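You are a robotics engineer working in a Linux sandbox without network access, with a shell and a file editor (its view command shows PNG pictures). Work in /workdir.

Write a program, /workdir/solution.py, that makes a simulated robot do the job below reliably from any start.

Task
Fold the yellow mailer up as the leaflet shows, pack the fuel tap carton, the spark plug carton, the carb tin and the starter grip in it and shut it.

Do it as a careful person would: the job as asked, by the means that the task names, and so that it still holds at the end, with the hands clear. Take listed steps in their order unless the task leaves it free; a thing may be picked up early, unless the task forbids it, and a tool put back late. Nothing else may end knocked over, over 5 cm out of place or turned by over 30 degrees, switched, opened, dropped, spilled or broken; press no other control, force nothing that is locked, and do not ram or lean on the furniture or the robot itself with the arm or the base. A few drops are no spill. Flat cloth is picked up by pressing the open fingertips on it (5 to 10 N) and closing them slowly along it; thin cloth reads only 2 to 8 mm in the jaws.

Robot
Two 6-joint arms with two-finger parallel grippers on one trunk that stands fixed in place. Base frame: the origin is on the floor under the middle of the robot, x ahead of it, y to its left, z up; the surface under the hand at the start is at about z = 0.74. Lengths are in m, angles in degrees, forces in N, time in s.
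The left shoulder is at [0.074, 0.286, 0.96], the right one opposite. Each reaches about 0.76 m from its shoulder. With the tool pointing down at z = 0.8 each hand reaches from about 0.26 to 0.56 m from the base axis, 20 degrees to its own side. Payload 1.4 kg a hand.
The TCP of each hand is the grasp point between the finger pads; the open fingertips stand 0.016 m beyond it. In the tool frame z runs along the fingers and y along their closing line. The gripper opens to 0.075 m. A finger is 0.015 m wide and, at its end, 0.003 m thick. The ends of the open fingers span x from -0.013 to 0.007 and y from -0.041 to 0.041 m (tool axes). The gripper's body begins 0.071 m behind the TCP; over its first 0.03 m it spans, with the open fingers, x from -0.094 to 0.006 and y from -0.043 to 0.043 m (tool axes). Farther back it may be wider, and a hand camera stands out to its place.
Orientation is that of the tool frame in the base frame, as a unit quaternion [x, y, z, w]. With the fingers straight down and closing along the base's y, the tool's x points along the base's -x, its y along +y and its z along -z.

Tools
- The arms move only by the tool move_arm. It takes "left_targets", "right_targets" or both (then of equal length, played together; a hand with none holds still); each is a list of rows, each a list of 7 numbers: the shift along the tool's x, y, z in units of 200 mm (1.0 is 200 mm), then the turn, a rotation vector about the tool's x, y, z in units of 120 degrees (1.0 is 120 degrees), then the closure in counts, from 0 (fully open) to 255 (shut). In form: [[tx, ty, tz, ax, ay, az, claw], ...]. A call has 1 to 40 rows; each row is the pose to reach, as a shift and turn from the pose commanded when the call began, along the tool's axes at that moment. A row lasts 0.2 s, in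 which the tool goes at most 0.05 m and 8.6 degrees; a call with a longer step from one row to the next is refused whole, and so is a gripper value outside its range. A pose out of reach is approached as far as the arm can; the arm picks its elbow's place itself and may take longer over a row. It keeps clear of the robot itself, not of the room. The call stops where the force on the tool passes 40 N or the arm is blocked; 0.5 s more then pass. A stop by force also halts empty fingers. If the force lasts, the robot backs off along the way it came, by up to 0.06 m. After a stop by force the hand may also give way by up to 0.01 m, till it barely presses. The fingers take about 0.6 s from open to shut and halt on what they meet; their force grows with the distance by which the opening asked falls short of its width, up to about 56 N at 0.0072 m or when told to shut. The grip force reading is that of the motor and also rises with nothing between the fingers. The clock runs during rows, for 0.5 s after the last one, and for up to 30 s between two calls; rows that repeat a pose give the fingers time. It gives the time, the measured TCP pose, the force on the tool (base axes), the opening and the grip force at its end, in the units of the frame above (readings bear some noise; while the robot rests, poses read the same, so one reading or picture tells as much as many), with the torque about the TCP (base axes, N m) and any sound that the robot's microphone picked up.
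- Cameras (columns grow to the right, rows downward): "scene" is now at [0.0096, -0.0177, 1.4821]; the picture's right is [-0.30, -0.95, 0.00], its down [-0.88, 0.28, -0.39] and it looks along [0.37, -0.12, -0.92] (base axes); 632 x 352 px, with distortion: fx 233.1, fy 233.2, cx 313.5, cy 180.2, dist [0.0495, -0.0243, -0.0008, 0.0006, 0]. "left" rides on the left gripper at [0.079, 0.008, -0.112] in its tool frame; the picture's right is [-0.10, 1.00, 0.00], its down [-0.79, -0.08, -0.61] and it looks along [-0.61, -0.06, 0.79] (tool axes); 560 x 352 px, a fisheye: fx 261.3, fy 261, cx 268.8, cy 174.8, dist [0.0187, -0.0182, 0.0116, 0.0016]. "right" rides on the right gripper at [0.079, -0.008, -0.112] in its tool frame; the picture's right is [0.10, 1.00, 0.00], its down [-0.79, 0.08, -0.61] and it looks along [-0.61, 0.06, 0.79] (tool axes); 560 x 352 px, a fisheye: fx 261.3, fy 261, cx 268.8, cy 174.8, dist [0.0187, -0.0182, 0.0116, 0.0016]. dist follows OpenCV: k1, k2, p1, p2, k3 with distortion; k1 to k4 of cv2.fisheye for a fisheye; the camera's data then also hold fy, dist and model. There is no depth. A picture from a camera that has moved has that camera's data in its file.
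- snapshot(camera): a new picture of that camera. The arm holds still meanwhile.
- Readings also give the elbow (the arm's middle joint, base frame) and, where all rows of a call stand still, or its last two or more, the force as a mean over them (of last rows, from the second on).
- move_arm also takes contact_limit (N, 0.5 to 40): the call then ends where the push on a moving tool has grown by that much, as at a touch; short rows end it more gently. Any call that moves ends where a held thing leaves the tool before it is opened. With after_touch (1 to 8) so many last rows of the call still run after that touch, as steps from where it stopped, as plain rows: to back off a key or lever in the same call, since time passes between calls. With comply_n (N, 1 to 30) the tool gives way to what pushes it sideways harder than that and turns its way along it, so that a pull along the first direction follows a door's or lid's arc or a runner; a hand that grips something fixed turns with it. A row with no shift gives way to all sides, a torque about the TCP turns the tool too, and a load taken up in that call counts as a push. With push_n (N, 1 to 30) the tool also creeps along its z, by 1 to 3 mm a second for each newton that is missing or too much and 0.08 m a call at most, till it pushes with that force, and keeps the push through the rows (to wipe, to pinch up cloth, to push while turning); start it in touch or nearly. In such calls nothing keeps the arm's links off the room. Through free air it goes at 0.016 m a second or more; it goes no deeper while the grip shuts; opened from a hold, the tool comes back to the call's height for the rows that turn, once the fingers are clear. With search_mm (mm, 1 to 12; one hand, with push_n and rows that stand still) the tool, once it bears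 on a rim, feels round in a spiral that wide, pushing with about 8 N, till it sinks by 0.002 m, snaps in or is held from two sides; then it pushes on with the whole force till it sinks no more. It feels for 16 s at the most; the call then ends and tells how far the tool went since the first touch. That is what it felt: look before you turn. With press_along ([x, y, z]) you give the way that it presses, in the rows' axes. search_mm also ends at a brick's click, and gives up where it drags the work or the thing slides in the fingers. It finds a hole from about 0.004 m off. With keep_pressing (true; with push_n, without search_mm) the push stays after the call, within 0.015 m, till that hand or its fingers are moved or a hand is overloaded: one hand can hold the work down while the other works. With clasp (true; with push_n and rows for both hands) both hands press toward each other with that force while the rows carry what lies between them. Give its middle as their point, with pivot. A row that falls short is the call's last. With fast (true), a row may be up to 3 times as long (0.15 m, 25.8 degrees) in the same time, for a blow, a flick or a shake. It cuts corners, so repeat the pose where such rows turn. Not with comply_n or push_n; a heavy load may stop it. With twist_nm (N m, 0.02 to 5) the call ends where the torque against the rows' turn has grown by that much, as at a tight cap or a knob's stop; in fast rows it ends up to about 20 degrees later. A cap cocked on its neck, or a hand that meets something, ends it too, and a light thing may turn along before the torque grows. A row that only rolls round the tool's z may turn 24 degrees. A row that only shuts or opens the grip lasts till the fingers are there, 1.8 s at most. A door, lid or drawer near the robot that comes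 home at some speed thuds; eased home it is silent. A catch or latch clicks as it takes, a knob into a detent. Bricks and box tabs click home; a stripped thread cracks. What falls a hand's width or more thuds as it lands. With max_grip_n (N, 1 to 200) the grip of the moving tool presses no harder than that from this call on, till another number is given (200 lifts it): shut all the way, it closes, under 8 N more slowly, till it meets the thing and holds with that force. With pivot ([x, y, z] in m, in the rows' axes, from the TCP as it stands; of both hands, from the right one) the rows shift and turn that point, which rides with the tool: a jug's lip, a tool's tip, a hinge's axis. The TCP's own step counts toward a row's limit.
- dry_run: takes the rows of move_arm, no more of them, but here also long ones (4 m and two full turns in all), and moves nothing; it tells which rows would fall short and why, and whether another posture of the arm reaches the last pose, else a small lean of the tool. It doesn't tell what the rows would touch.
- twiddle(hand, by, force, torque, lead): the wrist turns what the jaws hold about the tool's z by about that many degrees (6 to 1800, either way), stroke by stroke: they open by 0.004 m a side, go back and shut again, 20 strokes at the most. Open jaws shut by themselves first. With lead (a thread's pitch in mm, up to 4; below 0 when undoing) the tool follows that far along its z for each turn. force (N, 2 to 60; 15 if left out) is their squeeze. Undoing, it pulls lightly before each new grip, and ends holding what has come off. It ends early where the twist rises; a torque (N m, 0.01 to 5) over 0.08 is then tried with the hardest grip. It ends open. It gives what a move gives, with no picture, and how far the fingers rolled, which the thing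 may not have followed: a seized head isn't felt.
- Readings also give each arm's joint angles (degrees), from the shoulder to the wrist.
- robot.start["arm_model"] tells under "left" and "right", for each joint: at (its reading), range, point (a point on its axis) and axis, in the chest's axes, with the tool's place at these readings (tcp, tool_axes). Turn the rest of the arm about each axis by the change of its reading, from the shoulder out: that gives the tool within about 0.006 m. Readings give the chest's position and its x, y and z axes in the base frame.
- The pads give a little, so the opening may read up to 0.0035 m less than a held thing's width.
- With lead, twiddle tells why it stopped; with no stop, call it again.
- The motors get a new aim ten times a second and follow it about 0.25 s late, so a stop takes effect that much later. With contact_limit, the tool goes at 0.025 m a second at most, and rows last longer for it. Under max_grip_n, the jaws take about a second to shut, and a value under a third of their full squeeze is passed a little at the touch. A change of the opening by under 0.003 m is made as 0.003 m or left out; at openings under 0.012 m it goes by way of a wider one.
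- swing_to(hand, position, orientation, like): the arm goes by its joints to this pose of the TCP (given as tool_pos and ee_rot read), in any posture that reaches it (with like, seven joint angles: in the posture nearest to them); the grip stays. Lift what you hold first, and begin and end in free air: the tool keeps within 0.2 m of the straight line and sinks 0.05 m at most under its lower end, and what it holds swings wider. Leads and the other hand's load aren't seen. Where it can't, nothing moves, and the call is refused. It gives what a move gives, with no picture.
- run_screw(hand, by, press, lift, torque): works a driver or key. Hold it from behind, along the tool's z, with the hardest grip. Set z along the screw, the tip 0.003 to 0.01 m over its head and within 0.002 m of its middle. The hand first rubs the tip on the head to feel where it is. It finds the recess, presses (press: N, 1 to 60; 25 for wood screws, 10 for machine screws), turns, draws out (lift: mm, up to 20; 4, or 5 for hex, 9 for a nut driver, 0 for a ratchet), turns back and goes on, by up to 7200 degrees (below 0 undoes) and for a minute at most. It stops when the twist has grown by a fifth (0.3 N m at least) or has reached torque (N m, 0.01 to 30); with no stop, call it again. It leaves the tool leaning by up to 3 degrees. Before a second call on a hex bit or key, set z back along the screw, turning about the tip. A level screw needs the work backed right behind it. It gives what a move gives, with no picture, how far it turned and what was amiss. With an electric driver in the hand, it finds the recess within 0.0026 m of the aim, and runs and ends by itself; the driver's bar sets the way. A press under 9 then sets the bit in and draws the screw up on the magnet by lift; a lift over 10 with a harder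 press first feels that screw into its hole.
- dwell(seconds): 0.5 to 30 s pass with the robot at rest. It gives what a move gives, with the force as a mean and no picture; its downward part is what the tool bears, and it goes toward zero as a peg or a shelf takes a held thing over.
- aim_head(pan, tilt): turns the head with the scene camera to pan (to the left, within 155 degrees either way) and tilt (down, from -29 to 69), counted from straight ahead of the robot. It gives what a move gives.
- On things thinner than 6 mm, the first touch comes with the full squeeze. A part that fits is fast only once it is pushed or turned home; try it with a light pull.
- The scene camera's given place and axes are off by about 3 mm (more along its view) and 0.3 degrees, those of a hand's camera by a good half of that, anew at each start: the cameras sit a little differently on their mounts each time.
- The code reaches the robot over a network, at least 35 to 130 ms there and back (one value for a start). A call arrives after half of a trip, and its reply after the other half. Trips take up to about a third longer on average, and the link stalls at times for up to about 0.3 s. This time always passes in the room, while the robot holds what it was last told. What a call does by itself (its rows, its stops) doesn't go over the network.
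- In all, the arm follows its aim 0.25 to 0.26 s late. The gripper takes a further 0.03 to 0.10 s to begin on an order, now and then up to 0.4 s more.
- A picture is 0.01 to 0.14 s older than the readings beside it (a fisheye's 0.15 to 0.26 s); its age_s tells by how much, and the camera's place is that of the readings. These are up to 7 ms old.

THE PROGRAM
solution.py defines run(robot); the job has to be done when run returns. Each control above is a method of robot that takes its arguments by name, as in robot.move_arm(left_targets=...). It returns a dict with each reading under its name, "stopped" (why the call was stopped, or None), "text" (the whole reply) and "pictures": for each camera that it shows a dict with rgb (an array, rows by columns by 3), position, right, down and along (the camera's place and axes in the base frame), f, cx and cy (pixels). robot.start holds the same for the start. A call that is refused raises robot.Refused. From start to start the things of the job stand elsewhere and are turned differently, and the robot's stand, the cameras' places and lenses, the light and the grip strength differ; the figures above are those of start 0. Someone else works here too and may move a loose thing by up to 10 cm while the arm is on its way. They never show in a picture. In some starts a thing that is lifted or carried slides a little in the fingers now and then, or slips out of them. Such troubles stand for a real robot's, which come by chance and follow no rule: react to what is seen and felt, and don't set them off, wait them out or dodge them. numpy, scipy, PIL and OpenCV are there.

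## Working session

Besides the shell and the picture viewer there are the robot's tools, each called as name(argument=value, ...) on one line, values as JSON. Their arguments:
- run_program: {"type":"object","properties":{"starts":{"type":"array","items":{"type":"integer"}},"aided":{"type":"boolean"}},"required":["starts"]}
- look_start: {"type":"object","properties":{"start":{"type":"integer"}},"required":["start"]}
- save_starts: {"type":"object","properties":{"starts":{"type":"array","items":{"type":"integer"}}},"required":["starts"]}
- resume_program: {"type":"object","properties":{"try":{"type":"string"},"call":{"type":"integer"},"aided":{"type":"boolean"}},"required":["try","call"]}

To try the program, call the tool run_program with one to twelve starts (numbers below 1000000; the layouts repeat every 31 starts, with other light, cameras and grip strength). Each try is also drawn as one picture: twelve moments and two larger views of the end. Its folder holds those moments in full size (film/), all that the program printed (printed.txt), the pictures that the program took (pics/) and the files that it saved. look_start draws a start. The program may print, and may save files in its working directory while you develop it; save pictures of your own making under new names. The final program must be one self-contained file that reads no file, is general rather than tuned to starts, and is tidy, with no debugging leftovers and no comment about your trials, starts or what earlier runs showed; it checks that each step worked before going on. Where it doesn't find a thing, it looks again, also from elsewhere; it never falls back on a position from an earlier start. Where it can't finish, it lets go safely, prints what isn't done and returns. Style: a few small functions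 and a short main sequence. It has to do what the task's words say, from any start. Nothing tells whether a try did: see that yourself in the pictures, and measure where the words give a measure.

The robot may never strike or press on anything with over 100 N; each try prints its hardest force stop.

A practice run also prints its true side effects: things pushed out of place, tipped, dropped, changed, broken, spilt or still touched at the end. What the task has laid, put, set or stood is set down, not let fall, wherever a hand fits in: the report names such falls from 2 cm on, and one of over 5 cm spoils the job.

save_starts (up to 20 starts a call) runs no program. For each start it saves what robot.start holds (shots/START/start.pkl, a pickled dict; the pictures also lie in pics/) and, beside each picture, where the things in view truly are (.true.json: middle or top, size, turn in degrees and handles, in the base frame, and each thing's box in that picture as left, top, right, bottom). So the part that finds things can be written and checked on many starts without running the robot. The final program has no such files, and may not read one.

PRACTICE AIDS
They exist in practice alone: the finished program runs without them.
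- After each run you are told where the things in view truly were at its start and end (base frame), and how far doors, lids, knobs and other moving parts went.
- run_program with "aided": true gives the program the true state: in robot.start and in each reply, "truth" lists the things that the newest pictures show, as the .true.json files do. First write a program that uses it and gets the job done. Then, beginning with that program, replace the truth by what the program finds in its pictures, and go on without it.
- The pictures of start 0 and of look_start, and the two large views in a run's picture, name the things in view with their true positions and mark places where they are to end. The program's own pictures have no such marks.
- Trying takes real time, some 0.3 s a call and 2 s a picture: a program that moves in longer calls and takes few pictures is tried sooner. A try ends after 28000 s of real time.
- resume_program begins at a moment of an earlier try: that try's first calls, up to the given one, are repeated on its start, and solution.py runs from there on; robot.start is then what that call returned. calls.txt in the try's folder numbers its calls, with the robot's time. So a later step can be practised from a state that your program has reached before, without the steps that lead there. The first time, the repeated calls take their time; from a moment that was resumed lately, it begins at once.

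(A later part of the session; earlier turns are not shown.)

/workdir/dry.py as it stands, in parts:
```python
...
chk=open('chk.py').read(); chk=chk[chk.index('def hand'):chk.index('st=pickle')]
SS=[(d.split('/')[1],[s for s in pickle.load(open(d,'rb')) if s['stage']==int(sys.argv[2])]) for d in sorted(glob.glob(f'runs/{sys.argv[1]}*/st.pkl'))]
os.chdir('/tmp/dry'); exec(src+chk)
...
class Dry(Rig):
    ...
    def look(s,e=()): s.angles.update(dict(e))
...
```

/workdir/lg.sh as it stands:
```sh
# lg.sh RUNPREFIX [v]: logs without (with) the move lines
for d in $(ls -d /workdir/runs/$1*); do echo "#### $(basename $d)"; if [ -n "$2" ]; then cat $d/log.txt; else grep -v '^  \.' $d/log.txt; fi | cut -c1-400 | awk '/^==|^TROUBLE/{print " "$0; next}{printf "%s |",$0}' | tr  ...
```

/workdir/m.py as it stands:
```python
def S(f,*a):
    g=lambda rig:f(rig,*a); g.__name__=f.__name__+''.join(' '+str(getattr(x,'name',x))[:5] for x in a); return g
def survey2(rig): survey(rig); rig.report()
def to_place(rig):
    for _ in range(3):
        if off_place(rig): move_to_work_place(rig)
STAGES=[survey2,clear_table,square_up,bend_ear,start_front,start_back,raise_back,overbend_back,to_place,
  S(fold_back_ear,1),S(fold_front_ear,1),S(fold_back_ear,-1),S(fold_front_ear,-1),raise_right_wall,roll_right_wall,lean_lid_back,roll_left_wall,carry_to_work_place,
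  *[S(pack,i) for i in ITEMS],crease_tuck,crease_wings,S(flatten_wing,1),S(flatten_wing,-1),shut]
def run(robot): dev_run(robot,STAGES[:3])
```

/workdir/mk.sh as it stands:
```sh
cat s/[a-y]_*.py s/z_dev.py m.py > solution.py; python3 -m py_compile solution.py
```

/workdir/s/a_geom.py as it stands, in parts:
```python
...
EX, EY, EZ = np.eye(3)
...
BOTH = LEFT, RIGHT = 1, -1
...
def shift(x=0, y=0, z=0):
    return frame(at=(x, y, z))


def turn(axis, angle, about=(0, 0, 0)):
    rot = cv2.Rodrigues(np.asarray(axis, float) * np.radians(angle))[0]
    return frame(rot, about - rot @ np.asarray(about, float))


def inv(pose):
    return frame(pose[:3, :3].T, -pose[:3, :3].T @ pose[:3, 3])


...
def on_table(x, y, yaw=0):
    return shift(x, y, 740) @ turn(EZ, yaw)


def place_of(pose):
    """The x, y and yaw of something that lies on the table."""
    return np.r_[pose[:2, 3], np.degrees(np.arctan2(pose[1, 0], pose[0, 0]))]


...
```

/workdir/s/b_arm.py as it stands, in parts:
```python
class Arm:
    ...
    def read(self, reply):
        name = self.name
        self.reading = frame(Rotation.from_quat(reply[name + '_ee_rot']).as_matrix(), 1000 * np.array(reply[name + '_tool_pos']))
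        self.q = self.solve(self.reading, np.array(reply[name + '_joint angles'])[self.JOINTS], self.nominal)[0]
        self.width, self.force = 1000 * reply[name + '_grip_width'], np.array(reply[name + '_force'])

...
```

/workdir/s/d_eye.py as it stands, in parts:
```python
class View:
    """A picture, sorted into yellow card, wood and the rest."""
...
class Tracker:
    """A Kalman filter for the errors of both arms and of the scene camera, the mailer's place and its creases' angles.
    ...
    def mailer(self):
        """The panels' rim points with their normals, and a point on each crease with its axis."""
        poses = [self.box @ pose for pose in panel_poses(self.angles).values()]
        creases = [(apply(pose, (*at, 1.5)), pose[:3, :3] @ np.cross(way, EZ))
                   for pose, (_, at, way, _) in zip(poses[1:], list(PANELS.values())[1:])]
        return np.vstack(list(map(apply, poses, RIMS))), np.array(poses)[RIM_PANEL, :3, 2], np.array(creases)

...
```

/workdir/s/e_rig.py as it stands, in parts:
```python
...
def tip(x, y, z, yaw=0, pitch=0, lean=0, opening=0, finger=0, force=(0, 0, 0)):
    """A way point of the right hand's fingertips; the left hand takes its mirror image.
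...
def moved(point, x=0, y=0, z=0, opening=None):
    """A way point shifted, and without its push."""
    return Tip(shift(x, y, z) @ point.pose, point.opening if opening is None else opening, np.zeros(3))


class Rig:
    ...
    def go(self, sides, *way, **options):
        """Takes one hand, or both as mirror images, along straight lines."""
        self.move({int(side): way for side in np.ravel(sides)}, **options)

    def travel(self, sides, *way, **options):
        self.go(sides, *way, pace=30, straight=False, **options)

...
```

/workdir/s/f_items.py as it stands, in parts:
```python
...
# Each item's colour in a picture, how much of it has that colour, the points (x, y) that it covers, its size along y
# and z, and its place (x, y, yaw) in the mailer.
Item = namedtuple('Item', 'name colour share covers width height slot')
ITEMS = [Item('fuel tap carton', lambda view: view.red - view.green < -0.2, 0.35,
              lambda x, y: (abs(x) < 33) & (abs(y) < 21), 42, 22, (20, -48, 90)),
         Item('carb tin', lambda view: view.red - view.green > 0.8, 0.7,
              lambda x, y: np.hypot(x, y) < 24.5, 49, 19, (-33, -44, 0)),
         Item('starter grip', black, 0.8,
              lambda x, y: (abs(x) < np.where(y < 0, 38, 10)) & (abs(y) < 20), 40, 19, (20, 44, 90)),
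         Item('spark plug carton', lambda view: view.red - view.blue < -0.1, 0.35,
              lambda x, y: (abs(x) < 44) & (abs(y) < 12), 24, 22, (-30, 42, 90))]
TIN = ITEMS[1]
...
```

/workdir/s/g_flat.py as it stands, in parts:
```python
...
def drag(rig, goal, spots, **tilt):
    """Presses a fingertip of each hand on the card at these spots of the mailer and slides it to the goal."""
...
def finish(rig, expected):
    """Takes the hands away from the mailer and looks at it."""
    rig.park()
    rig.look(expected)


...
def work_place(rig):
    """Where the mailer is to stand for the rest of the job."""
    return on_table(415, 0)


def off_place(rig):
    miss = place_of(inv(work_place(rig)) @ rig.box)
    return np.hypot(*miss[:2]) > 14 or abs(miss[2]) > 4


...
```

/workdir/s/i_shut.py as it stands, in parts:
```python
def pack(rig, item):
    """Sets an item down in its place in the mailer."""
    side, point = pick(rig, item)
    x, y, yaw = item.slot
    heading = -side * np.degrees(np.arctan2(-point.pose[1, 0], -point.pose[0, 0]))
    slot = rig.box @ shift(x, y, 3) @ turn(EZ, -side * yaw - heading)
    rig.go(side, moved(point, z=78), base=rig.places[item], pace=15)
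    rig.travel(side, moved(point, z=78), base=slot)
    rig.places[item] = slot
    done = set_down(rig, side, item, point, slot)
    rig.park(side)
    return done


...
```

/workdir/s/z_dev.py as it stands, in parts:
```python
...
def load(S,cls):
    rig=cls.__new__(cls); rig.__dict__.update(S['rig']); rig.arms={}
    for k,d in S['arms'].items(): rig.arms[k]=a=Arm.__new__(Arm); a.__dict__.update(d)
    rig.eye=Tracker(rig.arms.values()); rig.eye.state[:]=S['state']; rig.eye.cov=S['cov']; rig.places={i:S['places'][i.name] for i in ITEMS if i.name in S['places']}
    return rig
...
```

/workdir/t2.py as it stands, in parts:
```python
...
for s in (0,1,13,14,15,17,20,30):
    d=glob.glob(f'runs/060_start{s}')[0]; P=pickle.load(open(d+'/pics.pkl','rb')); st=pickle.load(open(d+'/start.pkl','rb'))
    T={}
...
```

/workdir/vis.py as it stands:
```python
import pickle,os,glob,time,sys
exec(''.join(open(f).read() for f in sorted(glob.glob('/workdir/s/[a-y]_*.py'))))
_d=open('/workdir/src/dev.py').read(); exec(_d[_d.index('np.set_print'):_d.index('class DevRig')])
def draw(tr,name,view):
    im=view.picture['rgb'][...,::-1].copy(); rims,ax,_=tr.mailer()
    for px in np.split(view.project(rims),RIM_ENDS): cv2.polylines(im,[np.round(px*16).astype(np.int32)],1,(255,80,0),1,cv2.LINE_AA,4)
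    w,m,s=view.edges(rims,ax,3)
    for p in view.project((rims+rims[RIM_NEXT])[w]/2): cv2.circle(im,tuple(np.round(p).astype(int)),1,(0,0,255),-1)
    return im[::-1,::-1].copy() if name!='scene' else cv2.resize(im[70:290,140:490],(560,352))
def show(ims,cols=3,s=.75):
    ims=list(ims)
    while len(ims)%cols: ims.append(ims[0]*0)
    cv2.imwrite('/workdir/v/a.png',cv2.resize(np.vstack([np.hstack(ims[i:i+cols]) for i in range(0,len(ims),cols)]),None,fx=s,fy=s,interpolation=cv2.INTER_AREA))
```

```bash
cd /workdir && python3 - <<'E'
p='/workdir/s/g_flat.py'; t=open(p).read()
a=t.index('def off_place(rig):')
t=t[:a]+'''def off(rig, goal):
    miss = place_of(inv(goal) @ rig.box)
    return np.hypot(*miss[:2]) > 14 or abs(miss[2]) > 4


def slide_to(rig, goal):
    """Slides the mailer by its two flat side walls."""
    for _ in range(3):
        if off(rig, goal):
            rig.travel(BOTH, tip(-20, -230, 110, lean=15))
            drag(rig, goal, {side: (0, side * 195, 0) for side in BOTH}, lean=15)
            rig.travel(BOTH, tip(-30, -220, 130, lean=25))
            finish(rig, {})


def draw_near(rig):
    x, y, yaw = place_of(rig.box)
    slide_to(rig, on_table(min(x, 318), y, yaw))
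'''
open(p,'w').write(t)
p='/workdir/s/f_items.py'; t=open(p).read()
t=t.replace("(20, -48, 90)","(20, -48, -5, 90)").replace("(-33, -44, 0)","(-34, -44, 0, 0)").replace("(20, 44, 90)","(22, 44, -6, 90)").replace("(-30, 42, 90)","(-25, 42, 3, 90)")
t=t.replace("and its place (x, y, yaw) in the mailer.","and its place in the mailer (x, y, its tilt towards the lid and the hand's yaw).")
open(p,'w').write(t)
p='/workdir/s/i_shut.py'; t=open(p).read()
t=t.replace('''    x, y, yaw = item.slot
''','''    x, y, tilt, yaw = item.slot
''').replace("rig.box @ shift(x, y, 3) @ turn(EZ, -side * yaw - heading)","rig.box @ shift(x, y, 3) @ turn(EY, tilt) @ turn(EZ, -side * yaw - heading)")
t=t.replace('''    rig.go(side, moved(point, z=78), base=rig.places[item], pace=15)
    rig.travel(side, moved(point, z=78), base=slot)
''','''    beside = rig.box @ shift(-30 - x, side * 200 - y) @ inv(rig.box) @ slot
    rig.travel(side, moved(point, z=42), base=beside)
    rig.go(side, moved(point, z=76), base=beside, pace=15)
    rig.go(side, moved(point, z=76), base=slot, pace=15)
''')
open(p,'w').write(t)
p='/workdir/m.py'; t=open(p).read()
a=t.index('def to_place'); b=t.index('STAGES=')
t=t[:a]+'def to_place(rig): slide_to(rig,work_place(rig))\n'+t[b:]
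t=t.replace('start_back,raise_back','start_back,draw_near,raise_back').replace('STAGES[:3]','STAGES')
open(p,'w').write(t)
E
sh mk.sh; python3 dry.py 061_start20 3 3 23 v | awk '/^== (6|7|8|9|19|20|21|22) /{p=1} /^== (10|23) /{p=0} p'
```

```text
== 6 draw_near
  L[0 -195 3] R[0 -195 3] 18  L:Li=4f@12 R:Ri=5f@12
  L[-58 -196 3] R[-58 -194 3] 15  L:Li=4f@0 R:Ri=5f@14
  L[-58 -196 60] R[-58 -194 60] 16  L:Li=4f@0 R:Ri=5f@0
== 7 raise_back
  R[-18 25 2] 30  R:base=0f@14
  L[165 -115 52] 11  L:Lw=-1f@10
  L[159 -104 62] 3  L:Lw=-1f@2
  L[133 -95 87] 5  L:Lw=-1f@2
  R[-18 25 72] 10  R:base=0f@0
== 8 overbend_back
  R[20 -183 2] 30  R:Ri=3f@14
  L[135 -65 118] 20  L:Lw=-1f@19 L:lid=-1f@19
  L[86 -60 135] 9  L:Lw=-1f@2 L:lid=-1f@2 L:tuck=3f@8
  L[56 -50 126] 6  L:Lw=-1b@4 L:lid=-1f@0 L:tuck=2f@5
  L[33 -40 109] 5  L:Lw=-1b@2 L:lid=-1f@0 L:tuck=4f@0
  L[21 -30 91] 5  L:Lw=-1b@4 L:lid=-1f@0
  L[12 -15 73] 5  L:Lw=-1b@0 L:lid=-1f@2 L:tuck=8w@2
  L[7 -5 59] 4  L:Lw=-1b@0 L:lid=-1b@3 L:tuck=9w@0
  L[4 0 49] 3  L:lid=-1b@0 L:Lw=5b@0
  L[116 -190 122] 38  L:Lw=-1b@4 L:lid=-1b@2 L:tuck=4b@14
  R[20 -183 62] 10  R:Ri=3f@0
== 9 to_place
  L[0 -195 3] R[0 -195 3] 18  L:Li=4f@12 R:Ri=5f@12
  L[100 -207 3] R[94 -183 3] 23  L:Li=4f@0 R:Ri=5f@16
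== 19 pack fuel 
== 20 pack carb 
== 21 pack start
== 22 pack spark
```

run_program(starts=[20,1,14,17], aided=true)

```text
start 20: the program ran to its end; ended at 361 s after 195 calls; force stops 0; side effects: kit mailer right inner is still touched; picture: runs/062_start20/film.png
truly, at the start (base frame, m): yellow mailer middle [0.411, -0.061, 0.741], turned -89.0 degrees; fuel tap carton middle [0.423, -0.414, 0.751], turned -45.0 degrees; yellow mailer inside top [0.415, -0.061, 0.743], turned -89.0 degrees; spark plug carton middle [0.306, 0.289, 0.751], turned 96.0 degrees; carb tin middle [0.548, -0.286, 0.749], turned -132.0 degrees; starter grip middle [0.581, 0.199, 0.749], turned 118.0 degrees; yellow mailer left front ear middle [0.312, 0.072, 0.741], turned to -0.0 degrees (shut 90.0, open 0.0); yellow mailer front wall middle [0.313, -0.063, 0.741], turned to 0.0 degrees (shut 90.0, open 0.0); yellow mailer left outer wall middle [0.409, 0.079, 0.741], turned to 0.0 degrees (shut 90.0, open 0.0); yellow mailer left wall top middle [0.408, 0.114, 0.741], turned to 0.0 degrees (shut 90.0, open 0.0); yellow mailer left inner wall middle [0.408, 0.148, 0.741], turned to 0.0 degrees (shut 90.0, open 0.0); yellow mailer right front ear middle [0.316, -0.198, 0.741], turned to -0.0 degrees (shut 90.0, open 0.0); yellow mailer right outer wall middle [0.413, -0.201, 0.741], turned to 0.0 degrees (shut 90.0, open 0.0); yellow mailer right wall top middle [0.414, -0.236, 0.741], turned to 0.0 degrees (shut 90.0, open 0.0); yellow mailer left back ear middle [0.506, 0.075, 0.741], turned to 0.0 degrees (shut 90.0, open 0.0); yellow mailer right inner wall middle [0.414, -0.27, 0.741], turned to 0.0 degrees (shut 90.0, open 0.0)
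truly, at the end (base frame, m): yellow mailer middle [0.325, -0.023, 0.742], turned -93.0 degrees; fuel tap carton middle [0.423, -0.414, 0.751], turned -45.0 degrees; yellow mailer inside top [0.329, -0.023, 0.743], turned -93.0 degrees; spark plug carton middle [0.331, 0.45, 0.751], turned 180.0 degrees; carb tin middle [0.33, -0.456, 0.749], turned -132.0 degrees; starter grip middle [0.445, 0.45, 0.749], turned -179.0 degrees; yellow mailer right wall top middle [0.315, -0.198, 0.741], turned to -0.3 degrees (shut 90.0, open 0.0); yellow mailer right inner wall middle [0.313, -0.232, 0.741], turned to 0.4 degrees (shut 90.0, open 0.0); yellow mailer right outer wall middle [0.317, -0.163, 0.741], turned to -0.0 degrees (shut 90.0, open 0.0); yellow mailer right back ear middle [0.404, -0.163, 0.764], turned to 0.0 degrees (shut 90.0, open 0.0); yellow mailer right front ear middle [0.225, -0.152, 0.756], turned to 0.0 degrees (shut 90.0, open 0.0); yellow mailer right lid wing middle [0.472, -0.152, 0.837], turned to 0.0 degrees (shut 90.0, open 0.0); yellow mailer left inner wall middle [0.338, 0.186, 0.742], turned to 0.1 degrees (shut 90.0, open 0.0); yellow mailer left wall top middle [0.336, 0.152, 0.742], turned to 0.7 degrees (shut 90.0, open 0.0); yellow mailer back wall middle [0.413, -0.028, 0.765], turned to 47.2 degrees (shut 90.0, open 0.0); yellow mailer left back ear middle [0.408, 0.102, 0.775], turned to 33.9 degrees (shut 90.0, open 0.0)
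truly, parts that move: yellow mailer left front ear turns from 90 (shut) to 0 (open) degrees: -0 at the start, -0 to -0 on the way, 0 at the end; yellow mailer front wall turns from 90 (shut) to 0 (open) degrees: 0 at the start, 0 to 65.7 on the way, 29 at the end; yellow mailer left outer wall turns from 90 (shut) to 0 (open) degrees: 0 at the start, -0.3 to 1.2 on the way, 0 at the end; yellow mailer left wall top turns from 90 (shut) to 0 (open) degrees: 0 at the start, -0.2 to 0.7 on the way, 0.7 at the end; yellow mailer left inner wall turns from 90 (shut) to 0 (open) degrees: 0 at the start, 0 to 0.2 on the way, 0.1 at the end; yellow mailer right front ear turns from 90 (shut) to 0 (open) degrees: -0 at the start, -0 to -0 on the way, 0 at the end; yellow mailer right outer wall turns from 90 (shut) to 0 (open) degrees: 0 at the start, 0 to 0.9 on the way, -0 at the end; yellow mailer right wall top turns from 90 (shut) to 0 (open) degrees: 0 at the start, -0.3 to 0 on the way, -0.3 at the end

start 1: the program ran to its end; ended at 255 s after 148 calls; force stops 0; side effects: kit mailer on the floor; picture: runs/062_start1/film.png
truly, at the start (base frame, m): yellow mailer middle [0.438, -0.121, 0.741], turned -61.0 degrees; fuel tap carton middle [0.428, -0.42, 0.751], turned 70.0 degrees; yellow mailer inside top [0.441, -0.119, 0.743], turned -61.0 degrees; spark plug carton middle [0.565, 0.249, 0.751], turned 67.0 degrees; carb tin middle [0.675, -0.349, 0.749], turned 90.0 degrees; starter grip middle [0.436, 0.194, 0.749], turned -48.0 degrees; yellow mailer left inner wall middle [0.338, 0.063, 0.741], turned to 0.0 degrees (shut 90.0, open 0.0); yellow mailer left wall top middle [0.354, 0.033, 0.741], turned to 0.0 degrees (shut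 90.0, open 0.0); yellow mailer left front ear middle [0.288, -0.049, 0.741], turned to -0.0 degrees (shut 90.0, open 0.0); yellow mailer left outer wall middle [0.371, 0.002, 0.741], turned to 0.0 degrees (shut 90.0, open 0.0); yellow mailer front wall middle [0.352, -0.168, 0.741], turned to 0.0 degrees (shut 90.0, open 0.0); yellow mailer right front ear middle [0.417, -0.286, 0.741], turned to -0.0 degrees (shut 90.0, open 0.0); yellow mailer left back ear middle [0.458, 0.044, 0.741], turned to 0.0 degrees (shut 90.0, open 0.0); yellow mailer right outer wall middle [0.505, -0.244, 0.741], turned to 0.0 degrees (shut 90.0, open 0.0); yellow mailer right wall top middle [0.521, -0.275, 0.741], turned to 0.0 degrees (shut 90.0, open 0.0); yellow mailer right inner wall middle [0.538, -0.305, 0.741], turned to 0.0 degrees (shut 90.0, open 0.0)
truly, at the end (base frame, m): yellow mailer middle [0.412, 0.045, 0.002], turned -104.0 degrees; fuel tap carton middle [0.428, -0.42, 0.751], turned 70.0 degrees; spark plug carton middle [0.332, 0.45, 0.751], turned 0.0 degrees; carb tin middle [0.329, -0.457, 0.749], turned 91.0 degrees; starter grip middle [0.449, 0.449, 0.749], turned -1.0 degrees
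truly, parts that move: yellow mailer left inner wall turns from 90 (shut) to 0 (open) degrees: 0 at the start, 0 to 0.1 on the way, 0.1 at the end; yellow mailer left wall top turns from 90 (shut) to 0 (open) degrees: 0 at the start, -0.1 to 0 on the way, -0.1 at the end; yellow mailer left front ear turns from 90 (shut) to 0 (open) degrees: -0 at the start, -0 to 0.3 on the way, 0.3 at the end; yellow mailer left outer wall turns from 90 (shut) to 0 (open) degrees: 0 at the start, 0 to 0.2 on the way, 0.2 at the end; yellow mailer front wall turns from 90 (shut) to 0 (open) degrees: 0 at the start, -2.8 to 0 on the way, -2.8 at the end; yellow mailer right front ear turns from 90 (shut) to 0 (open) degrees: -0 at the start, -0 to 0.1 on the way, 0.1 at the end; yellow mailer left back ear turns from 90 (shut) to 0 (open) degrees: 0 at the start, 0 to 32.2 on the way, 23.9 at the end; yellow mailer right outer wall turns from 90 (shut) to 0 (open) degrees: 0 at the start, 0 to 0 on the way, 0 at the end

start 14: the program ran to its end; ended at 809 s after 371 calls; force stops 0; side effects: kit mailer right front ear is still touched; picture: runs/062_start14/film.png
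truly, at the start (base frame, m): yellow mailer middle [0.463, -0.017, 0.741], turned -2.0 degrees; fuel tap carton middle [0.383, -0.252, 0.751], turned -1.0 degrees; yellow mailer inside top [0.463, -0.013, 0.743], turned -2.0 degrees; spark plug carton middle [0.207, 0.263, 0.751], turned 37.0 degrees; carb tin middle [0.475, -0.263, 0.749], turned 67.0 degrees; starter grip middle [0.427, 0.416, 0.749], turned 110.0 degrees; yellow mailer left front ear middle [0.325, -0.109, 0.741], turned to -0.0 degrees (shut 90.0, open 0.0); yellow mailer left outer wall middle [0.323, -0.012, 0.741], turned to 0.0 degrees (shut 90.0, open 0.0); yellow mailer left wall top middle [0.288, -0.011, 0.741], turned to 0.0 degrees (shut 90.0, open 0.0); yellow mailer left inner wall middle [0.254, -0.01, 0.741], turned to 0.0 degrees (shut 90.0, open 0.0); yellow mailer front wall middle [0.46, -0.115, 0.741], turned to 0.0 degrees (shut 90.0, open 0.0); yellow mailer left lid wing middle [0.349, 0.183, 0.741], turned to 0.0 degrees (shut 90.0, open 0.0); yellow mailer left back ear middle [0.332, 0.084, 0.741], turned to 0.0 degrees (shut 90.0, open 0.0); yellow mailer lid middle [0.469, 0.177, 0.741], turned to 0.0 degrees (shut 90.0, open 0.0); yellow mailer back wall middle [0.466, 0.081, 0.741], turned to -0.0 degrees (shut 90.0, open 0.0); yellow mailer tuck flap middle [0.472, 0.27, 0.741], turned to -0.0 degrees (shut 90.0, open 0.0)
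truly, at the end (base frame, m): yellow mailer middle [0.416, -0.01, 0.741], turned -102.0 degrees; fuel tap carton middle [0.44, -0.457, 0.751], turned 1.0 degrees; yellow mailer inside top [0.42, -0.011, 0.743], turned -102.0 degrees; spark plug carton middle [0.34, 0.451, 0.751], turned -1.0 degrees; carb tin middle [0.326, -0.457, 0.749], turned 67.0 degrees; starter grip middle [0.427, 0.416, 0.749], turned 110.0 degrees; yellow mailer right front ear middle [0.331, -0.107, 0.783], turned to 76.4 degrees (shut 90.0, open 0.0); yellow mailer right outer wall middle [0.388, -0.144, 0.756], turned to 27.7 degrees (shut 90.0, open 0.0); yellow mailer left inner wall middle [0.458, 0.195, 0.742], turned to 0.0 degrees (shut 90.0, open 0.0); yellow mailer right wall top middle [0.382, -0.174, 0.772], turned to 1.0 degrees (shut 90.0, open 0.0); yellow mailer right back ear middle [0.445, -0.139, 0.779], turned to 59.4 degrees (shut 90.0, open 0.0); yellow mailer left wall top middle [0.451, 0.161, 0.742], turned to -0.0 degrees (shut 90.0, open 0.0); yellow mailer right inner wall middle [0.376, -0.203, 0.789], turned to 1.1 degrees (shut 90.0, open 0.0); yellow mailer left outer wall middle [0.444, 0.127, 0.742], turned to 0.0 degrees (shut 90.0, open 0.0); yellow mailer front wall middle [0.331, 0.007, 0.765], turned to 49.9 degrees (shut 90.0, open 0.0); yellow mailer left front ear middle [0.375, 0.104, 0.784], turned to 92.6 degrees (shut 90.0, open 0.0)
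truly, parts that move: yellow mailer left front ear turns from 90 (shut) to 0 (open) degrees: -0 at the start, -0 to 167.7 on the way, 92.6 at the end; yellow mailer left outer wall turns from 90 (shut) to 0 (open) degrees: 0 at the start, -4.2 to 0.9 on the way, 0 at the end; yellow mailer left wall top turns from 90 (shut) to 0 (open) degrees: 0 at the start, -0.2 to 3.3 on the way, -0 at the end; yellow mailer left inner wall turns from 90 (shut) to 0 (open) degrees: 0 at the start, 0 to 1.1 on the way, 0 at the end; yellow mailer front wall turns from 90 (shut) to 0 (open) degrees: 0 at the start, 0 to 92.1 on the way, 49.9 at the end; yellow mailer left lid wing turns from 90 (shut) to 0 (open) degrees: 0 at the start, -10.3 to 18.5 on the way, 7.1 at the end; yellow mailer left back ear turns from 90 (shut) to 0 (open) degrees: 0 at the start, -22.5 to 155.7 on the way, 92.9 at the end; yellow mailer lid turns from 90 (shut) to 0 (open) degrees: 0 at the start, -8.1 to 5.6 on the way, -0.1 at the end

start 17: the program ran to its end; ended at 65 s after 68 calls; force stops 0; side effects: none; picture: runs/062_start17/film.png
truly, at the start (base frame, m): yellow mailer middle [0.398, -0.045, 0.741], turned -33.0 degrees; fuel tap carton middle [0.286, -0.479, 0.751], turned 13.0 degrees; yellow mailer inside top [0.4, -0.042, 0.743], turned -33.0 degrees; spark plug carton middle [0.24, 0.228, 0.751], turned -35.0 degrees; carb tin middle [0.336, -0.315, 0.749], turned 36.0 degrees; starter grip middle [0.243, 0.322, 0.749], turned 179.0 degrees; yellow mailer left back ear middle [0.337, 0.109, 0.741], turned to 0.0 degrees (shut 90.0, open 0.0); yellow mailer left outer wall middle [0.281, 0.031, 0.741], turned to 0.0 degrees (shut 90.0, open 0.0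); yellow mailer left wall top middle [0.251, 0.05, 0.741], turned to 0.0 degrees (shut 90.0, open 0.0); yellow mailer left inner wall middle [0.222, 0.068, 0.741], turned to 0.0 degrees (shut 90.0, open 0.0); yellow mailer left lid wing middle [0.403, 0.185, 0.741], turned to 0.0 degrees (shut 90.0, open 0.0); yellow mailer back wall middle [0.452, 0.037, 0.741], turned to -0.0 degrees (shut 90.0, open 0.0); yellow mailer lid middle [0.504, 0.118, 0.741], turned to 0.0 degrees (shut 90.0, open 0.0); yellow mailer left front ear middle [0.233, -0.053, 0.741], turned to -0.0 degrees (shut 90.0, open 0.0); yellow mailer front wall middle [0.345, -0.127, 0.741], turned to 0.0 degrees (shut 90.0, open 0.0); yellow mailer tuck flap middle [0.554, 0.196, 0.741], turned to -0.0 degrees (shut 90.0, open 0.0)
truly, at the end (base frame, m): yellow mailer middle [0.398, -0.045, 0.741], turned -33.0 degrees; fuel tap carton middle [0.286, -0.479, 0.751], turned 13.0 degrees; yellow mailer inside top [0.4, -0.042, 0.743], turned -33.0 degrees; spark plug carton middle [0.24, 0.228, 0.751], turned -35.0 degrees; carb tin middle [0.336, -0.315, 0.749], turned 36.0 degrees; starter grip middle [0.243, 0.322, 0.749], turned 179.0 degrees; yellow mailer front wall middle [0.345, -0.127, 0.741], turned to 0.0 degrees (shut 90.0, open 0.0); yellow mailer right front ear middle [0.459, -0.2, 0.741], turned to -0.0 degrees (shut 90.0, open 0.0); yellow mailer left back ear middle [0.337, 0.109, 0.741], turned to 0.0 degrees (shut 90.0, open 0.0); yellow mailer left front ear middle [0.233, -0.053, 0.741], turned to -0.0 degrees (shut 90.0, open 0.0); yellow mailer left inner wall middle [0.222, 0.068, 0.741], turned to 0.0 degrees (shut 90.0, open 0.0); yellow mailer left lid wing middle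 [0.403, 0.185, 0.741], turned to 0.0 degrees (shut 90.0, open 0.0); yellow mailer left wall top middle [0.251, 0.05, 0.741], turned to 0.0 degrees (shut 90.0, open 0.0); yellow mailer right outer wall middle [0.516, -0.121, 0.741], turned to 0.0 degrees (shut 90.0, open 0.0); yellow mailer left outer wall middle [0.281, 0.031, 0.741], turned to 0.0 degrees (shut 90.0, open 0.0); yellow mailer right wall top middle [0.545, -0.14, 0.741], turned to 0.0 degrees (shut 90.0, open 0.0)
truly, parts that move: yellow mailer left back ear turns from 90 (shut) to 0 (open) degrees: 0 at the start, 0 to 0 on the way, 0 at the end; yellow mailer left outer wall turns from 90 (shut) to 0 (open) degrees: 0 at the start, 0 to 0 on the way, 0 at the end; yellow mailer left wall top turns from 90 (shut) to 0 (open) degrees: 0 at the start, 0 to 0 on the way, 0 at the end; yellow mailer left inner wall turns from 90 (shut) to 0 (open) degrees: 0 at the start, 0 to 0 on the way, 0 at the end; yellow mailer left lid wing turns from 90 (shut) to 0 (open) degrees: 0 at the start, 0 to 0 on the way, 0 at the end; yellow mailer back wall turns from 90 (shut) to 0 (open) degrees: -0 at the start, -0 to -0 on the way, -0 at the end; yellow mailer lid turns from 90 (shut) to 0 (open) degrees: 0 at the start, 0 to 0 on the way, 0 at the end; yellow mailer left front ear turns from 90 (shut) to 0 (open) degrees: -0 at the start, -0 to -0 on the way, -0 at the end
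```

```bash
cd /workdir && sh lg.sh 062
```

```text
#### 062_start1
 spot 54 fuel 0.68 [426 -421 72] err[-2 2 2] | spot 54 carb 0.59 [672 -346 0] err[3 3 -90] | spot 54 start 0.69 [435 197 132] err[-3 1 0] | spot 54 spark 0.52 [564 248 66] err[-1 1 -1] |gauge [-2.3 1.2 -0.5] | look0 c54 [436 -120 28] err[0 0 0] mis0.02 | == 0 survey2 done c55 t48
 grasp (-1, (0, 42, 0)) | spot 58 carb 0.83 [683 -350 0] err[0 -12 -89] | grasp (-1, (0, 42, 0)) | spot 73 spark 0.83 [567 256 66] err[7 3 0] | spot 88 start 0.86 [435 196 132] err[-1 -1 1] | == 1 clear_table done c101 t126
 look1 c106 [436 -120 28] err[0 0 0] mis0.05 | look2 c115 [355 -26 5] err[-1 -1 0] mis0.04 | == 2 square_up done c116 t156
 look3 c128 [355 -26 5] err[-1 -2 0] mis0.04 LBe=9/10 | == 3 bend_ear done c129 t192
 TEXT 135 heard: thud, thud | look4 c144 [227 24 137] err[-173 -68 152] mis0.95 front=148 LBe=145 | == 4 start_front done c145 t247
 near 145 [115 7 265] | TEXT 146 as far as the arm can: row 13 (row 13: the arm would meet the robot's body; short by 0.005 m and 1.0 degrees) | near 146 [116 6 469] | TEXT 147 as far as the arm can: row 17 (row 17: the arm would meet the robot's body; short by 0.006 m and 1.0 degrees) |STOP 147 the left hand cannot reach [ 27. -17. 803.] ('[63 249 149]', array([-0.6, 0.2, -0.3]), 0.0) | TROUBLE the left hand cannot reach [ 27. -17. 803.]

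#### 062_start14
 spot 54 fuel 0.74 [387 -247 6] err[4 5 7] | spot 54 carb 0.67 [477 -256 0] err[7 1 -67] | spot 54 start 0.67 [426 422 -72] err[6 -1 -2] | spot 54 spark 0.62 [212 269 36] err[7 2 -1] |gauge [1.6 4.4 0.4] | look0 c54 [465 -13 88] err[0 0 0] mis0.01 | == 0 survey2 done c55 t44
 grasp (1, (0, -15, 0)) | spot 58 spark 0.50 [204 267 39] err[-1 2 2] | grasp (1, (0, -15, 0)) | spot 73 carb 0.88 [482 -259 0] err[1 -4 -67] | spot 88 fuel 0.85 [389 -247 177] err[3 1 -2] | == 1 clear_table done c101 t110
 look1 c106 [465 -13 88] err[0 0 0] mis0.03 | look2 c115 [383 20 63] err[0 1 0] mis0.02 | look3 c124 [347 -41 33] err[0 0 0] mis0.02 | look4 c133 [323 -9 5] err[1 1 0] mis0.02 | == 2 square_up done c134 t182
 look5 c146 [323 -8 5] err[0 0 0] mis0.02 LBe=11/12 | == 3 bend_ear done c147 t216
 TEXT 149 as far as the arm can: row 27 (row 27: the arm would meet the robot's body; short by 0.006 m and 1.0 degrees) | look6 c162 [324 -9 6] err[0 0 -1] mis0.02 front=31/30 LBe=21/21 | == 4 start_front done c163 t270
 look7 c177 [322 -10 6] err[1 0 0] mis0.04 back=24/24 lid=-2/-2 LBe=21/21 | == 5 start_back done c178 t313
 == 6 draw_near done c179 t314
 look8 c197 [323 -15 3] err[1 1 0] mis0.04 back=56/56 lid=0/1 LBe=16/16 Lw=7/8 | == 7 raise_back done c198 t362
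 look9 c218 [319 -15 4] err[0 1 0] mis0.01 back=85/86 lid=2/1 LBe=2/-3 RBe=-9/-10 | == 8 overbend_back done c219 t438
 look10 c230 [377 -4 -8] err[8 -1 2] mis0.05 back=80/78 RFe=8 | look11 c241 [383 2 -10] err[3 -1 0] mis0.03 | look12 c252 [382 3 -9] err[1 0 0] mis0.03 RFe=5 | == 9 to_place done c253 t501
 near 253 [273 0 196] | near 254 [273 -6 348] | near 255 [273 -4 333] | look13 c260 [398 4 -10] err[1 0 0] mis0.05 front=86/88 RFe=-0/0 | look14 c270 [396 4 -9] err[1 -1 -1] mis0.06 back=68/66 LBe=101 | == 10 fold_back_ear 1 done c271 t554
 look15 c280 [398 5 -9] err[3 1 0] mis0.07 LFe=90/100 | == 11 fold_front_ear 1 done c281 t584
 look16 c290 [398 4 -10] err[2 1 -1] mis0.03 front=98/92 LFe=91/100 LBe=99/93 | look17 c300 [398 4 -10] err[2 2 -1] mis0.04 front=99/92 back=76/72 LFe=92/100 RBe=45 | == 12 fold_back_ear -1 done c301 t640
 look18 c310 [400 3 -9] err[1 -1 -1] mis0.04 front=99/92 LFe=93/100 RFe=90/103 Rw=-6 | == 13 fold_front_ear -1 done c311 t668
 look19 c318 [413 10 -8] err[1 2 0] mis0.03 front=96/90 tuck=1 LFe=93/100 RFe=90/102 Ro=21/21 Rt=8/9 Ri=8/8 Rw=-3 | look20 c325 [415 7 -7] err[3 0 0] mis0.08 front=100/90 back=69/67 LFe=93/100 LBe=98/93 RFe=90/102 RBe=54 Ro=40 Rt=1/1 Ri=7/1 | == 14 raise_right_wall done c326 t699
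 look21 c347 [424 7 -9] err[-2 0 0] mis0.05 front=59/53 back=76/78 LFe=92/93 LBe=99 RFe=90/92 RBe=56/61 Ro=7/25 Rt=37/1 Ri=17/1 | == 15 roll_right_wall done c348 t756
 look22 c360 [421 7 -10] err[-2 1 0] mis0.05 front=58/53 back=66/65 lid=-0/0 Ro=10/26 Rt=32/1 Ri=11/1 | == 16 lean_lid_back done c361 t786
 look23 c370 [418 -6 -11] err[1 0 0] mis0.01 front=54/50 Lo=1/0 Lt=-2/-0 Li=1/0 RFe=91/76 Ro=10/28 Rt=26/1 | TROUBLE the finger is not under the side wall

#### 062_start17
 spot 54 fuel 0.68 [285 -478 12] err[-1 1 -1] | spot 54 carb 0.74 [336 -313 0] err[1 2 -36] | spot 54 start 0.71 [242 323 0] err[2 -1 1] | spot 54 spark 0.50 [240 227 -30] err[1 -1 5] |gauge [0.2 0.9 0.3] | look0 c54 [398 -44 57] err[0 0 0] mis0.01 | == 0 survey2 done c55 t49
 grasp (1, (0, -15, 0)) | spot 58 start 0.69 [232 236 -36] err[8 86 -35] | grasp (1, (0, -15, 0)) | spot 61 start 0.86 [241 322 0] err[0 1 1] | grasp (1, (0, -15, 0)) | spot 64 start 0.72 [232 235 -36] err[8 87 -35] | grasp (1, (0, -15, 0)) | spot 67 start 0.86 [241 322 0] err[0 0 1] | TROUBLE the starter grip could not be picked up

#### 062_start20
 spot 54 fuel 0.60 [422 -414 138] err[-1 -1 3] | spot 54 carb 0.40 [546 -283 0] err[-1 -3 -48] | spot 54 start 0.59 [579 200 -66] err[2 1 -4] | spot 54 spark 0.67 [304 288 96] err[0 2 0] |gauge [-0.9 1.3 -0.1] | look0 c54 [410 -60 1] err[0 0 0] mis0.01 | == 0 survey2 done c55 t47
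 spot 58 spark 0.83 [304 287 96] err[-3 2 0] | spot 73 carb 0.88 [553 -286 0] err[-3 5 -48] | spot 88 start 0.67 [588 200 -63] err[-3 -7 -1] | == 1 clear_table done c101 t120
 look1 c106 [411 -60 1] err[1 0 0] mis0.03 | look2 c115 [373 -14 0] err[0 0 0] mis0.03 | == 2 square_up done c116 t145
 look3 c128 [373 -14 0] err[1 0 0] mis0.02 LBe=12/13 | == 3 bend_ear done c129 t181
 look4 c144 [373 -17 -1] err[0 0 0] mis0.02 front=29/28 LBe=38/36 | == 4 start_front done c145 t236
 look5 c159 [372 -18 -1] err[0 0 1] mis0.04 back=23/23 lid=-1 LBe=38/36 | == 5 start_back done c160 t279
 look6 c171 [323 -19 -1] err[0 0 0] mis0.04 | == 6 draw_near done c172 t301
 look7 c190 [325 -22 -3] err[1 0 0] mis0.03 back=49/47 lid=-0/1 Lw=4/7 | == 7 raise_back done c191 t350
STOP 194 the left hand cannot reach [506. 162. 812.] ('[7 -280 150]', array([ 1.2, 0.2, -0.5]), 0.0) | TROUBLE the left hand cannot reach [506. 162. 812.]
```

```bash
cd /workdir && cat > lk.py <<'E'
"lk.py RUN look[:cam].. : the pictures of these looks with the fitted outline"
exec(open('vis.py').read())
d=glob.glob(f'runs/{sys.argv[1]}*')[0]; P=pickle.load(open(d+'/pics.pkl','rb')); ims=[]; kw={}
for a in sys.argv[2:]:
    if '=' in a: k,v=a.split('='); kw[k]=eval(v); continue
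    i,_,c=a.partition(':'); p=P[int(i)]; tr=Tracker([]); tr.state[:]=p['state']
    for n,pic in p['pics'].items():
        if c and n[0] not in c: continue
        v=View({**pic,'rgb':cv2.imdecode(pic['rgb'],1)}); v.pose=p['poses'][n]; im=draw(tr,n,v); cv2.putText(im,f'{i}{n[0]}',(5,20),0,0.6,(255,0,0),2); ims.append(im)
show(ims,**kw)
E
python3 lk.py 062_start1 3 s=1; grep -A22 '== 3' runs/062_start1/log.txt | head -12; grep -A24 '== 6' runs/062_start20/log.txt | head -16;  grep -A34 '== 8' runs/062_start14/log.txt | tr '\n' '|'
```

```text
== 3 bend_ear done c129 t192
  . 131 R [-82 20 2] e [-2 -1 0] w 0
  . 133 L [112 -164 35] e [0 1 1] w 54
  . 134 L [112 -98 26] e [-1 -2 0] w 55
   TEXT 135 heard: thud, thud
  . 135 L [-6 -96 192] e [-14 4 2] w 54
  . 137 L [112 -96 25] e [0 0 1] w 54
  . 137 R [-77 20 13] e [-12 -8 -12] w 0
  . 138 L [112 -179 63] e [-3 0 -4] w 54
  . 139 R [-77 20 93] e [-1 1 -2] w 0
 look4 c144 [227 24 137] err[-173 -68 152] mis0.95 front=148 LBe=145
== 4 start_front done c145 t247
== 6 draw_near done c172 t301
  . 174 R [-18 25 2] e [-5 0 -1] w 0
  . 176 L [170 -115 39] e [-2 -8 -8] w 0
  . 177 L [156 -104 66] e [-5 -9 -5] w 0
  . 178 L [133 -95 87] e [-6 -8 -7] w 0
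  . 179 L [107 -85 93] e [-9 -4 -8] w 0
  . 180 L [83 -75 96] e [-10 -3 -13] w 0
  . 181 L [60 -70 92] e [11 -6 -10] w 0
  . 182 L [41 -70 86] e [27 -6 -3] w 0
  . 184 L [141 -190 82] e [0 1 2] w 0
  . 185 R [-18 25 72] e [1 -1 -2] w 0
 look7 c190 [325 -22 -3] err[1 0 0] mis0.03 back=49/47 lid=-0/1 Lw=4/7
== 7 raise_back done c191 t350
  . 194 R [20 -183 2] e [1 -3 -3] w 0
STOP 194 the left hand cannot reach [506. 162. 812.] ('[7 -280 150]', array([ 1.2,  0.2, -0.5]), 0.0)
TROUBLE the left hand cannot reach [506. 162. 812.]
== 8 overbend_back done c219 t438|  . 222 L [305 -180 3] e [2 -1 0] w 0|  . 222 R [332 -209 3] e [6 3 -1] w 0|  . 223 L [415 -195 3] e [9 0 0] w 0|  . 223 R [415 -195 3] e [33 4 0] w 0|  . 224 L [415 -195 60] e [-1 0 -3] w 0|  . 224 R [415 -195 60] e [4 7 5] w 0| look10 c230 [377 -4 -8] err[8 -1 2] mis0.05 back=80/78 RFe=8|  . 233 L [406 -189 3] e [1 -2 -1] w 0|  . 233 R [349 -197 3] e [5 4 0] w 0|  . 234 L [415 -195 3] e [4 -4 -1] w 0|  . 234 R [415 -195 3] e [31 10 0] w 0|  . 235 L [415 -195 60] e [-2 -1 -3] w 0|  . 235 R [415 -195 60] e [2 6 5] w 0| look11 c241 [383 2 -10] err[3 -1 0] mis0.03|  . 244 L [416 -194 3] e [0 -2 -1] w 0|  . 244 R [349 -190 3] e [5 5 0] w 0|  . 245 L [415 -195 3] e [-5 -6 -1] w 0|  . 245 R [415 -195 3] e [29 9 -1] w 0|  . 246 L [415 -195 60] e [-1 -1 -3] w 0|  . 246 R [415 -195 60] e [2 7 4] w 0| look12 c252 [382 3 -9] err[1 0 0] mis0.03 RFe=5|== 9 to_place done c253 t501|   near 253 [273 0 196]|   near 254 [273 -6 348]|  . 255 R [-109 -70 18] e [4 9 8] w 33|   near 255 [273 -4 333]|  . 256 R [-80 -70 33] e [3 11 9] w 3|  . 257 R [-63 -70 35] e [9 11 12] w 3| look13 c260 [398 4 -10] err[1 0 0] mis0.05 front=86/88 RFe=-0/0|  . 263 L [51 -65 42] e [8 4 9] w 0|  . 265 L [39 -135 44] e [0 0 1] w 0|  . 266 L [-1 -185 104] e [1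 0 -1] w 0| look14 c270 [396 4 -9] err[1 -1 -1] mis0.06 back=68/66 LBe=101|== 10 fold_back_ear 1 done c271 t554|
```

View /workdir/v/a.png

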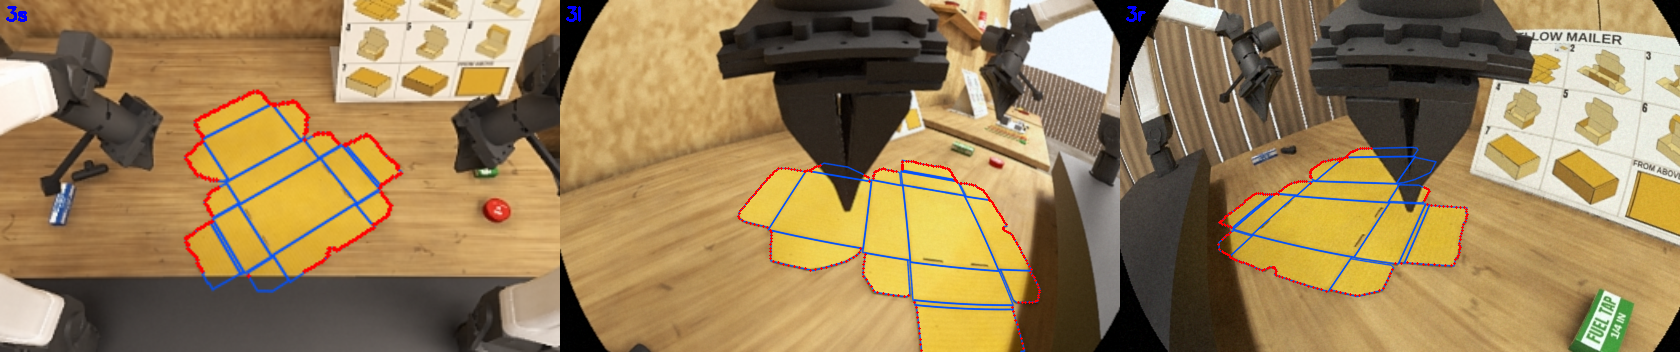

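```bash
cd /workdir && sed -i "s|d=glob.glob(f'runs/{sys.argv\[1\]}\*')\[0\]|d=sorted(glob.glob(f'runs/{sys.argv[1]}*'))[0]|" lk.py && python3 lk.py 062_start1 3:s 3:l s=1 cols=2 && cp v/a.png v/b.png && python3 lk.py 062_start14 11:s 11:r s=1 cols=2 && python3 -c "
import cv2,numpy as np
cv2.imwrite('v/a.png',np.vstack([cv2.imread('v/b.png'),cv2.imread('v/a.png')]))"
```

```text
(no output)
```

View /workdir/v/a.png

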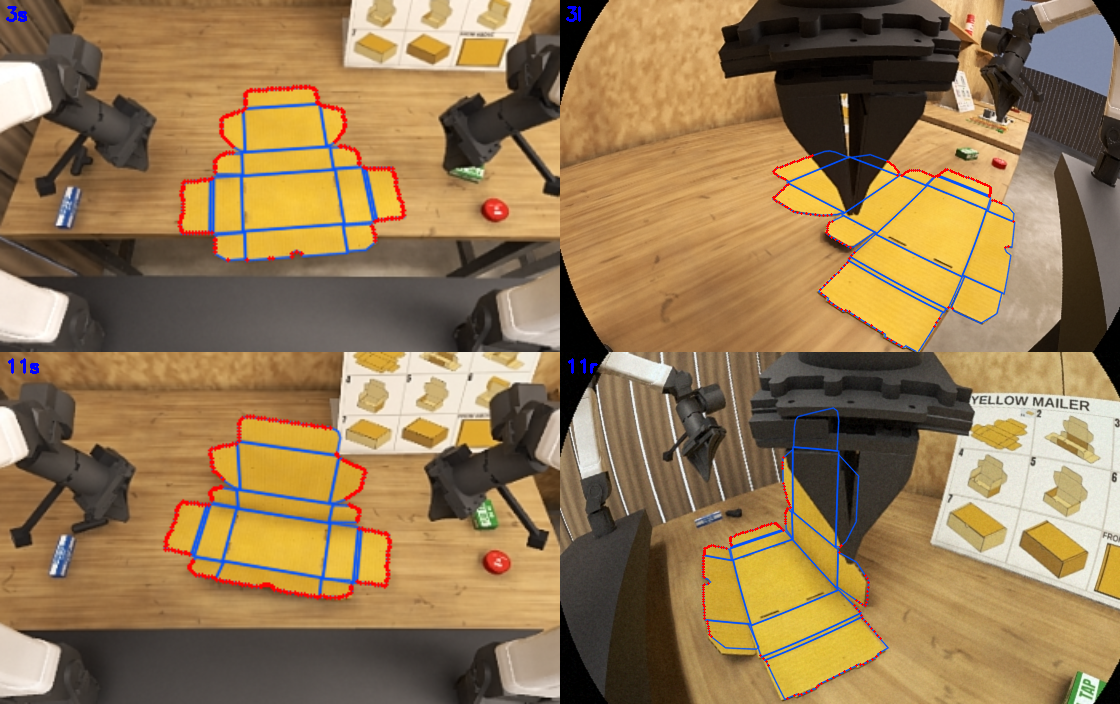

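```bash
cd /workdir && for s in 14 20 1; do echo; echo $s; awk '/== 1 /{p=1} /== 2 /{p=0} /== 5 /{p=1} /== 6 /{p=0} p' runs/062_start$s/log.txt | grep -v ' 60\] e' | sed 's/ w 0//' | tr -s ' ' | tr '\n' '|'; done; echo; grep -h -B1 -A12 "stage 5 s_over" runs/04[2-4]*/log.txt | head -14 | tr -s ' '; sh -c 'grep -A16 "stage 3 s_under" runs/042*/log.txt' | tr -s ' ' | tr '\n' '|'
```

```text
14
== 1 clear_table done c101 t110| look1 c106 [465 -13 88] err[0 0 0] mis0.03| . 108 L [349 -195 3] e [1 1 0]| . 108 R [502 -112 3] e [-1 0 0]| . 109 L [381 -265 3] e [4 -5 0]| . 109 R [330 -75 3] e [-2 -4 1]| look2 c115 [383 20 63] err[0 1 0] mis0.02| . 117 L [366 -257 3] e [2 0 0]| . 117 R [457 -127 3] e [-2 -1 0]| . 118 L [453 -162 3] e [3 8 1]| . 118 R [307 -205 3] e [0 -4 -1]| look3 c124 [347 -41 33] err[0 0 0] mis0.02| . 126 L [358 -123 3] e [2 0 1]| . 126 R [455 -209 3] e [0 -1 0]| . 127 L [418 -132 3] e [5 0 1]| . 127 R [320 -200 3] e [0 -2 0]| look4 c133 [323 -9 5] err[1 1 0] mis0.02|== 5 start_back done c178 t313|
20
== 1 clear_table done c101 t120| look1 c106 [411 -60 1] err[1 0 0] mis0.03| . 108 L [408 -140 3] e [0 -1 0]| . 108 R [414 -260 3] e [0 -1 -1]| . 109 L [365 -200 3] e [-1 -1 0]| . 109 R [365 -200 3] e [-2 -2 -1]| look2 c115 [373 -14 0] err[0 0 0] mis0.03|== 5 start_back done c160 t279| . 163 L [374 -177 3] e [2 -1 -1]| . 163 R [370 -213 3] e [0 -2 -2]| . 164 L [320 -177 3] e [-4 -4 0]| . 164 R [316 -213 3] e [-7 -4 -1]| look6 c171 [323 -19 -1] err[0 0 0] mis0.04|
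1
== 1 clear_table done c101 t126| look1 c106 [436 -120 28] err[0 0 0] mis0.05| . 108 L [341 -56 3] e [1 0 1]| . 108 R [532 -296 3] e [0 0 1]| . 109 L [350 -200 3] e [-2 -2 0]| . 109 R [350 -200 3] e [-1 -7 0]| look2 c115 [355 -26 5] err[-1 -1 0] mis0.04|
 pic16 box[-4. -2. 0. 1. 0.] Rt=-1 RBe=-10 LBe=-3 Li=1 back=86 lid=2
== stage 5 s_over done at call 87
89 L [ 0. -190. 3.] e [ 0.4 -1.8 -1.6] F [-1.1 -0.6 6. ] w 0.0
89 R [ 0. -190. 3.] e [ 0.5 -1. -0.6] F [ 0.1 -0.6 5.9] w 0.0
91 L [ -30. -220. 130.] e [-0.9 -0.1 -3. ] F [-0.8 -0.3 -0.5] w 0.0
91 R [ -30. -220. 130.] e [-0.8 -0.3 -1.6] F [ 1.9 0. -0.1] w 0.0
 pic17 box[ 0. -5. 0. 0. 0.]
 pic18 
== stage 6 s_move done at call 94
97 R [-110. -70. 17.] e [-1.4 -0.3 0.2] F [ 0.1 -0.6 1.8] w 30.4
 pic19 back=82
99 R [-80. -70. 33.] e [1.5 6.1 4. ] F [-1.9 0.8 5.3] w 2.7
 pic20 box[9. 6. 0. 0. 0.] front=62 back=80
101 R [-63. -70. 35.] e [4.1 5.7 4.8] F [-2.5 -2.1 12.9] w 2.7
```

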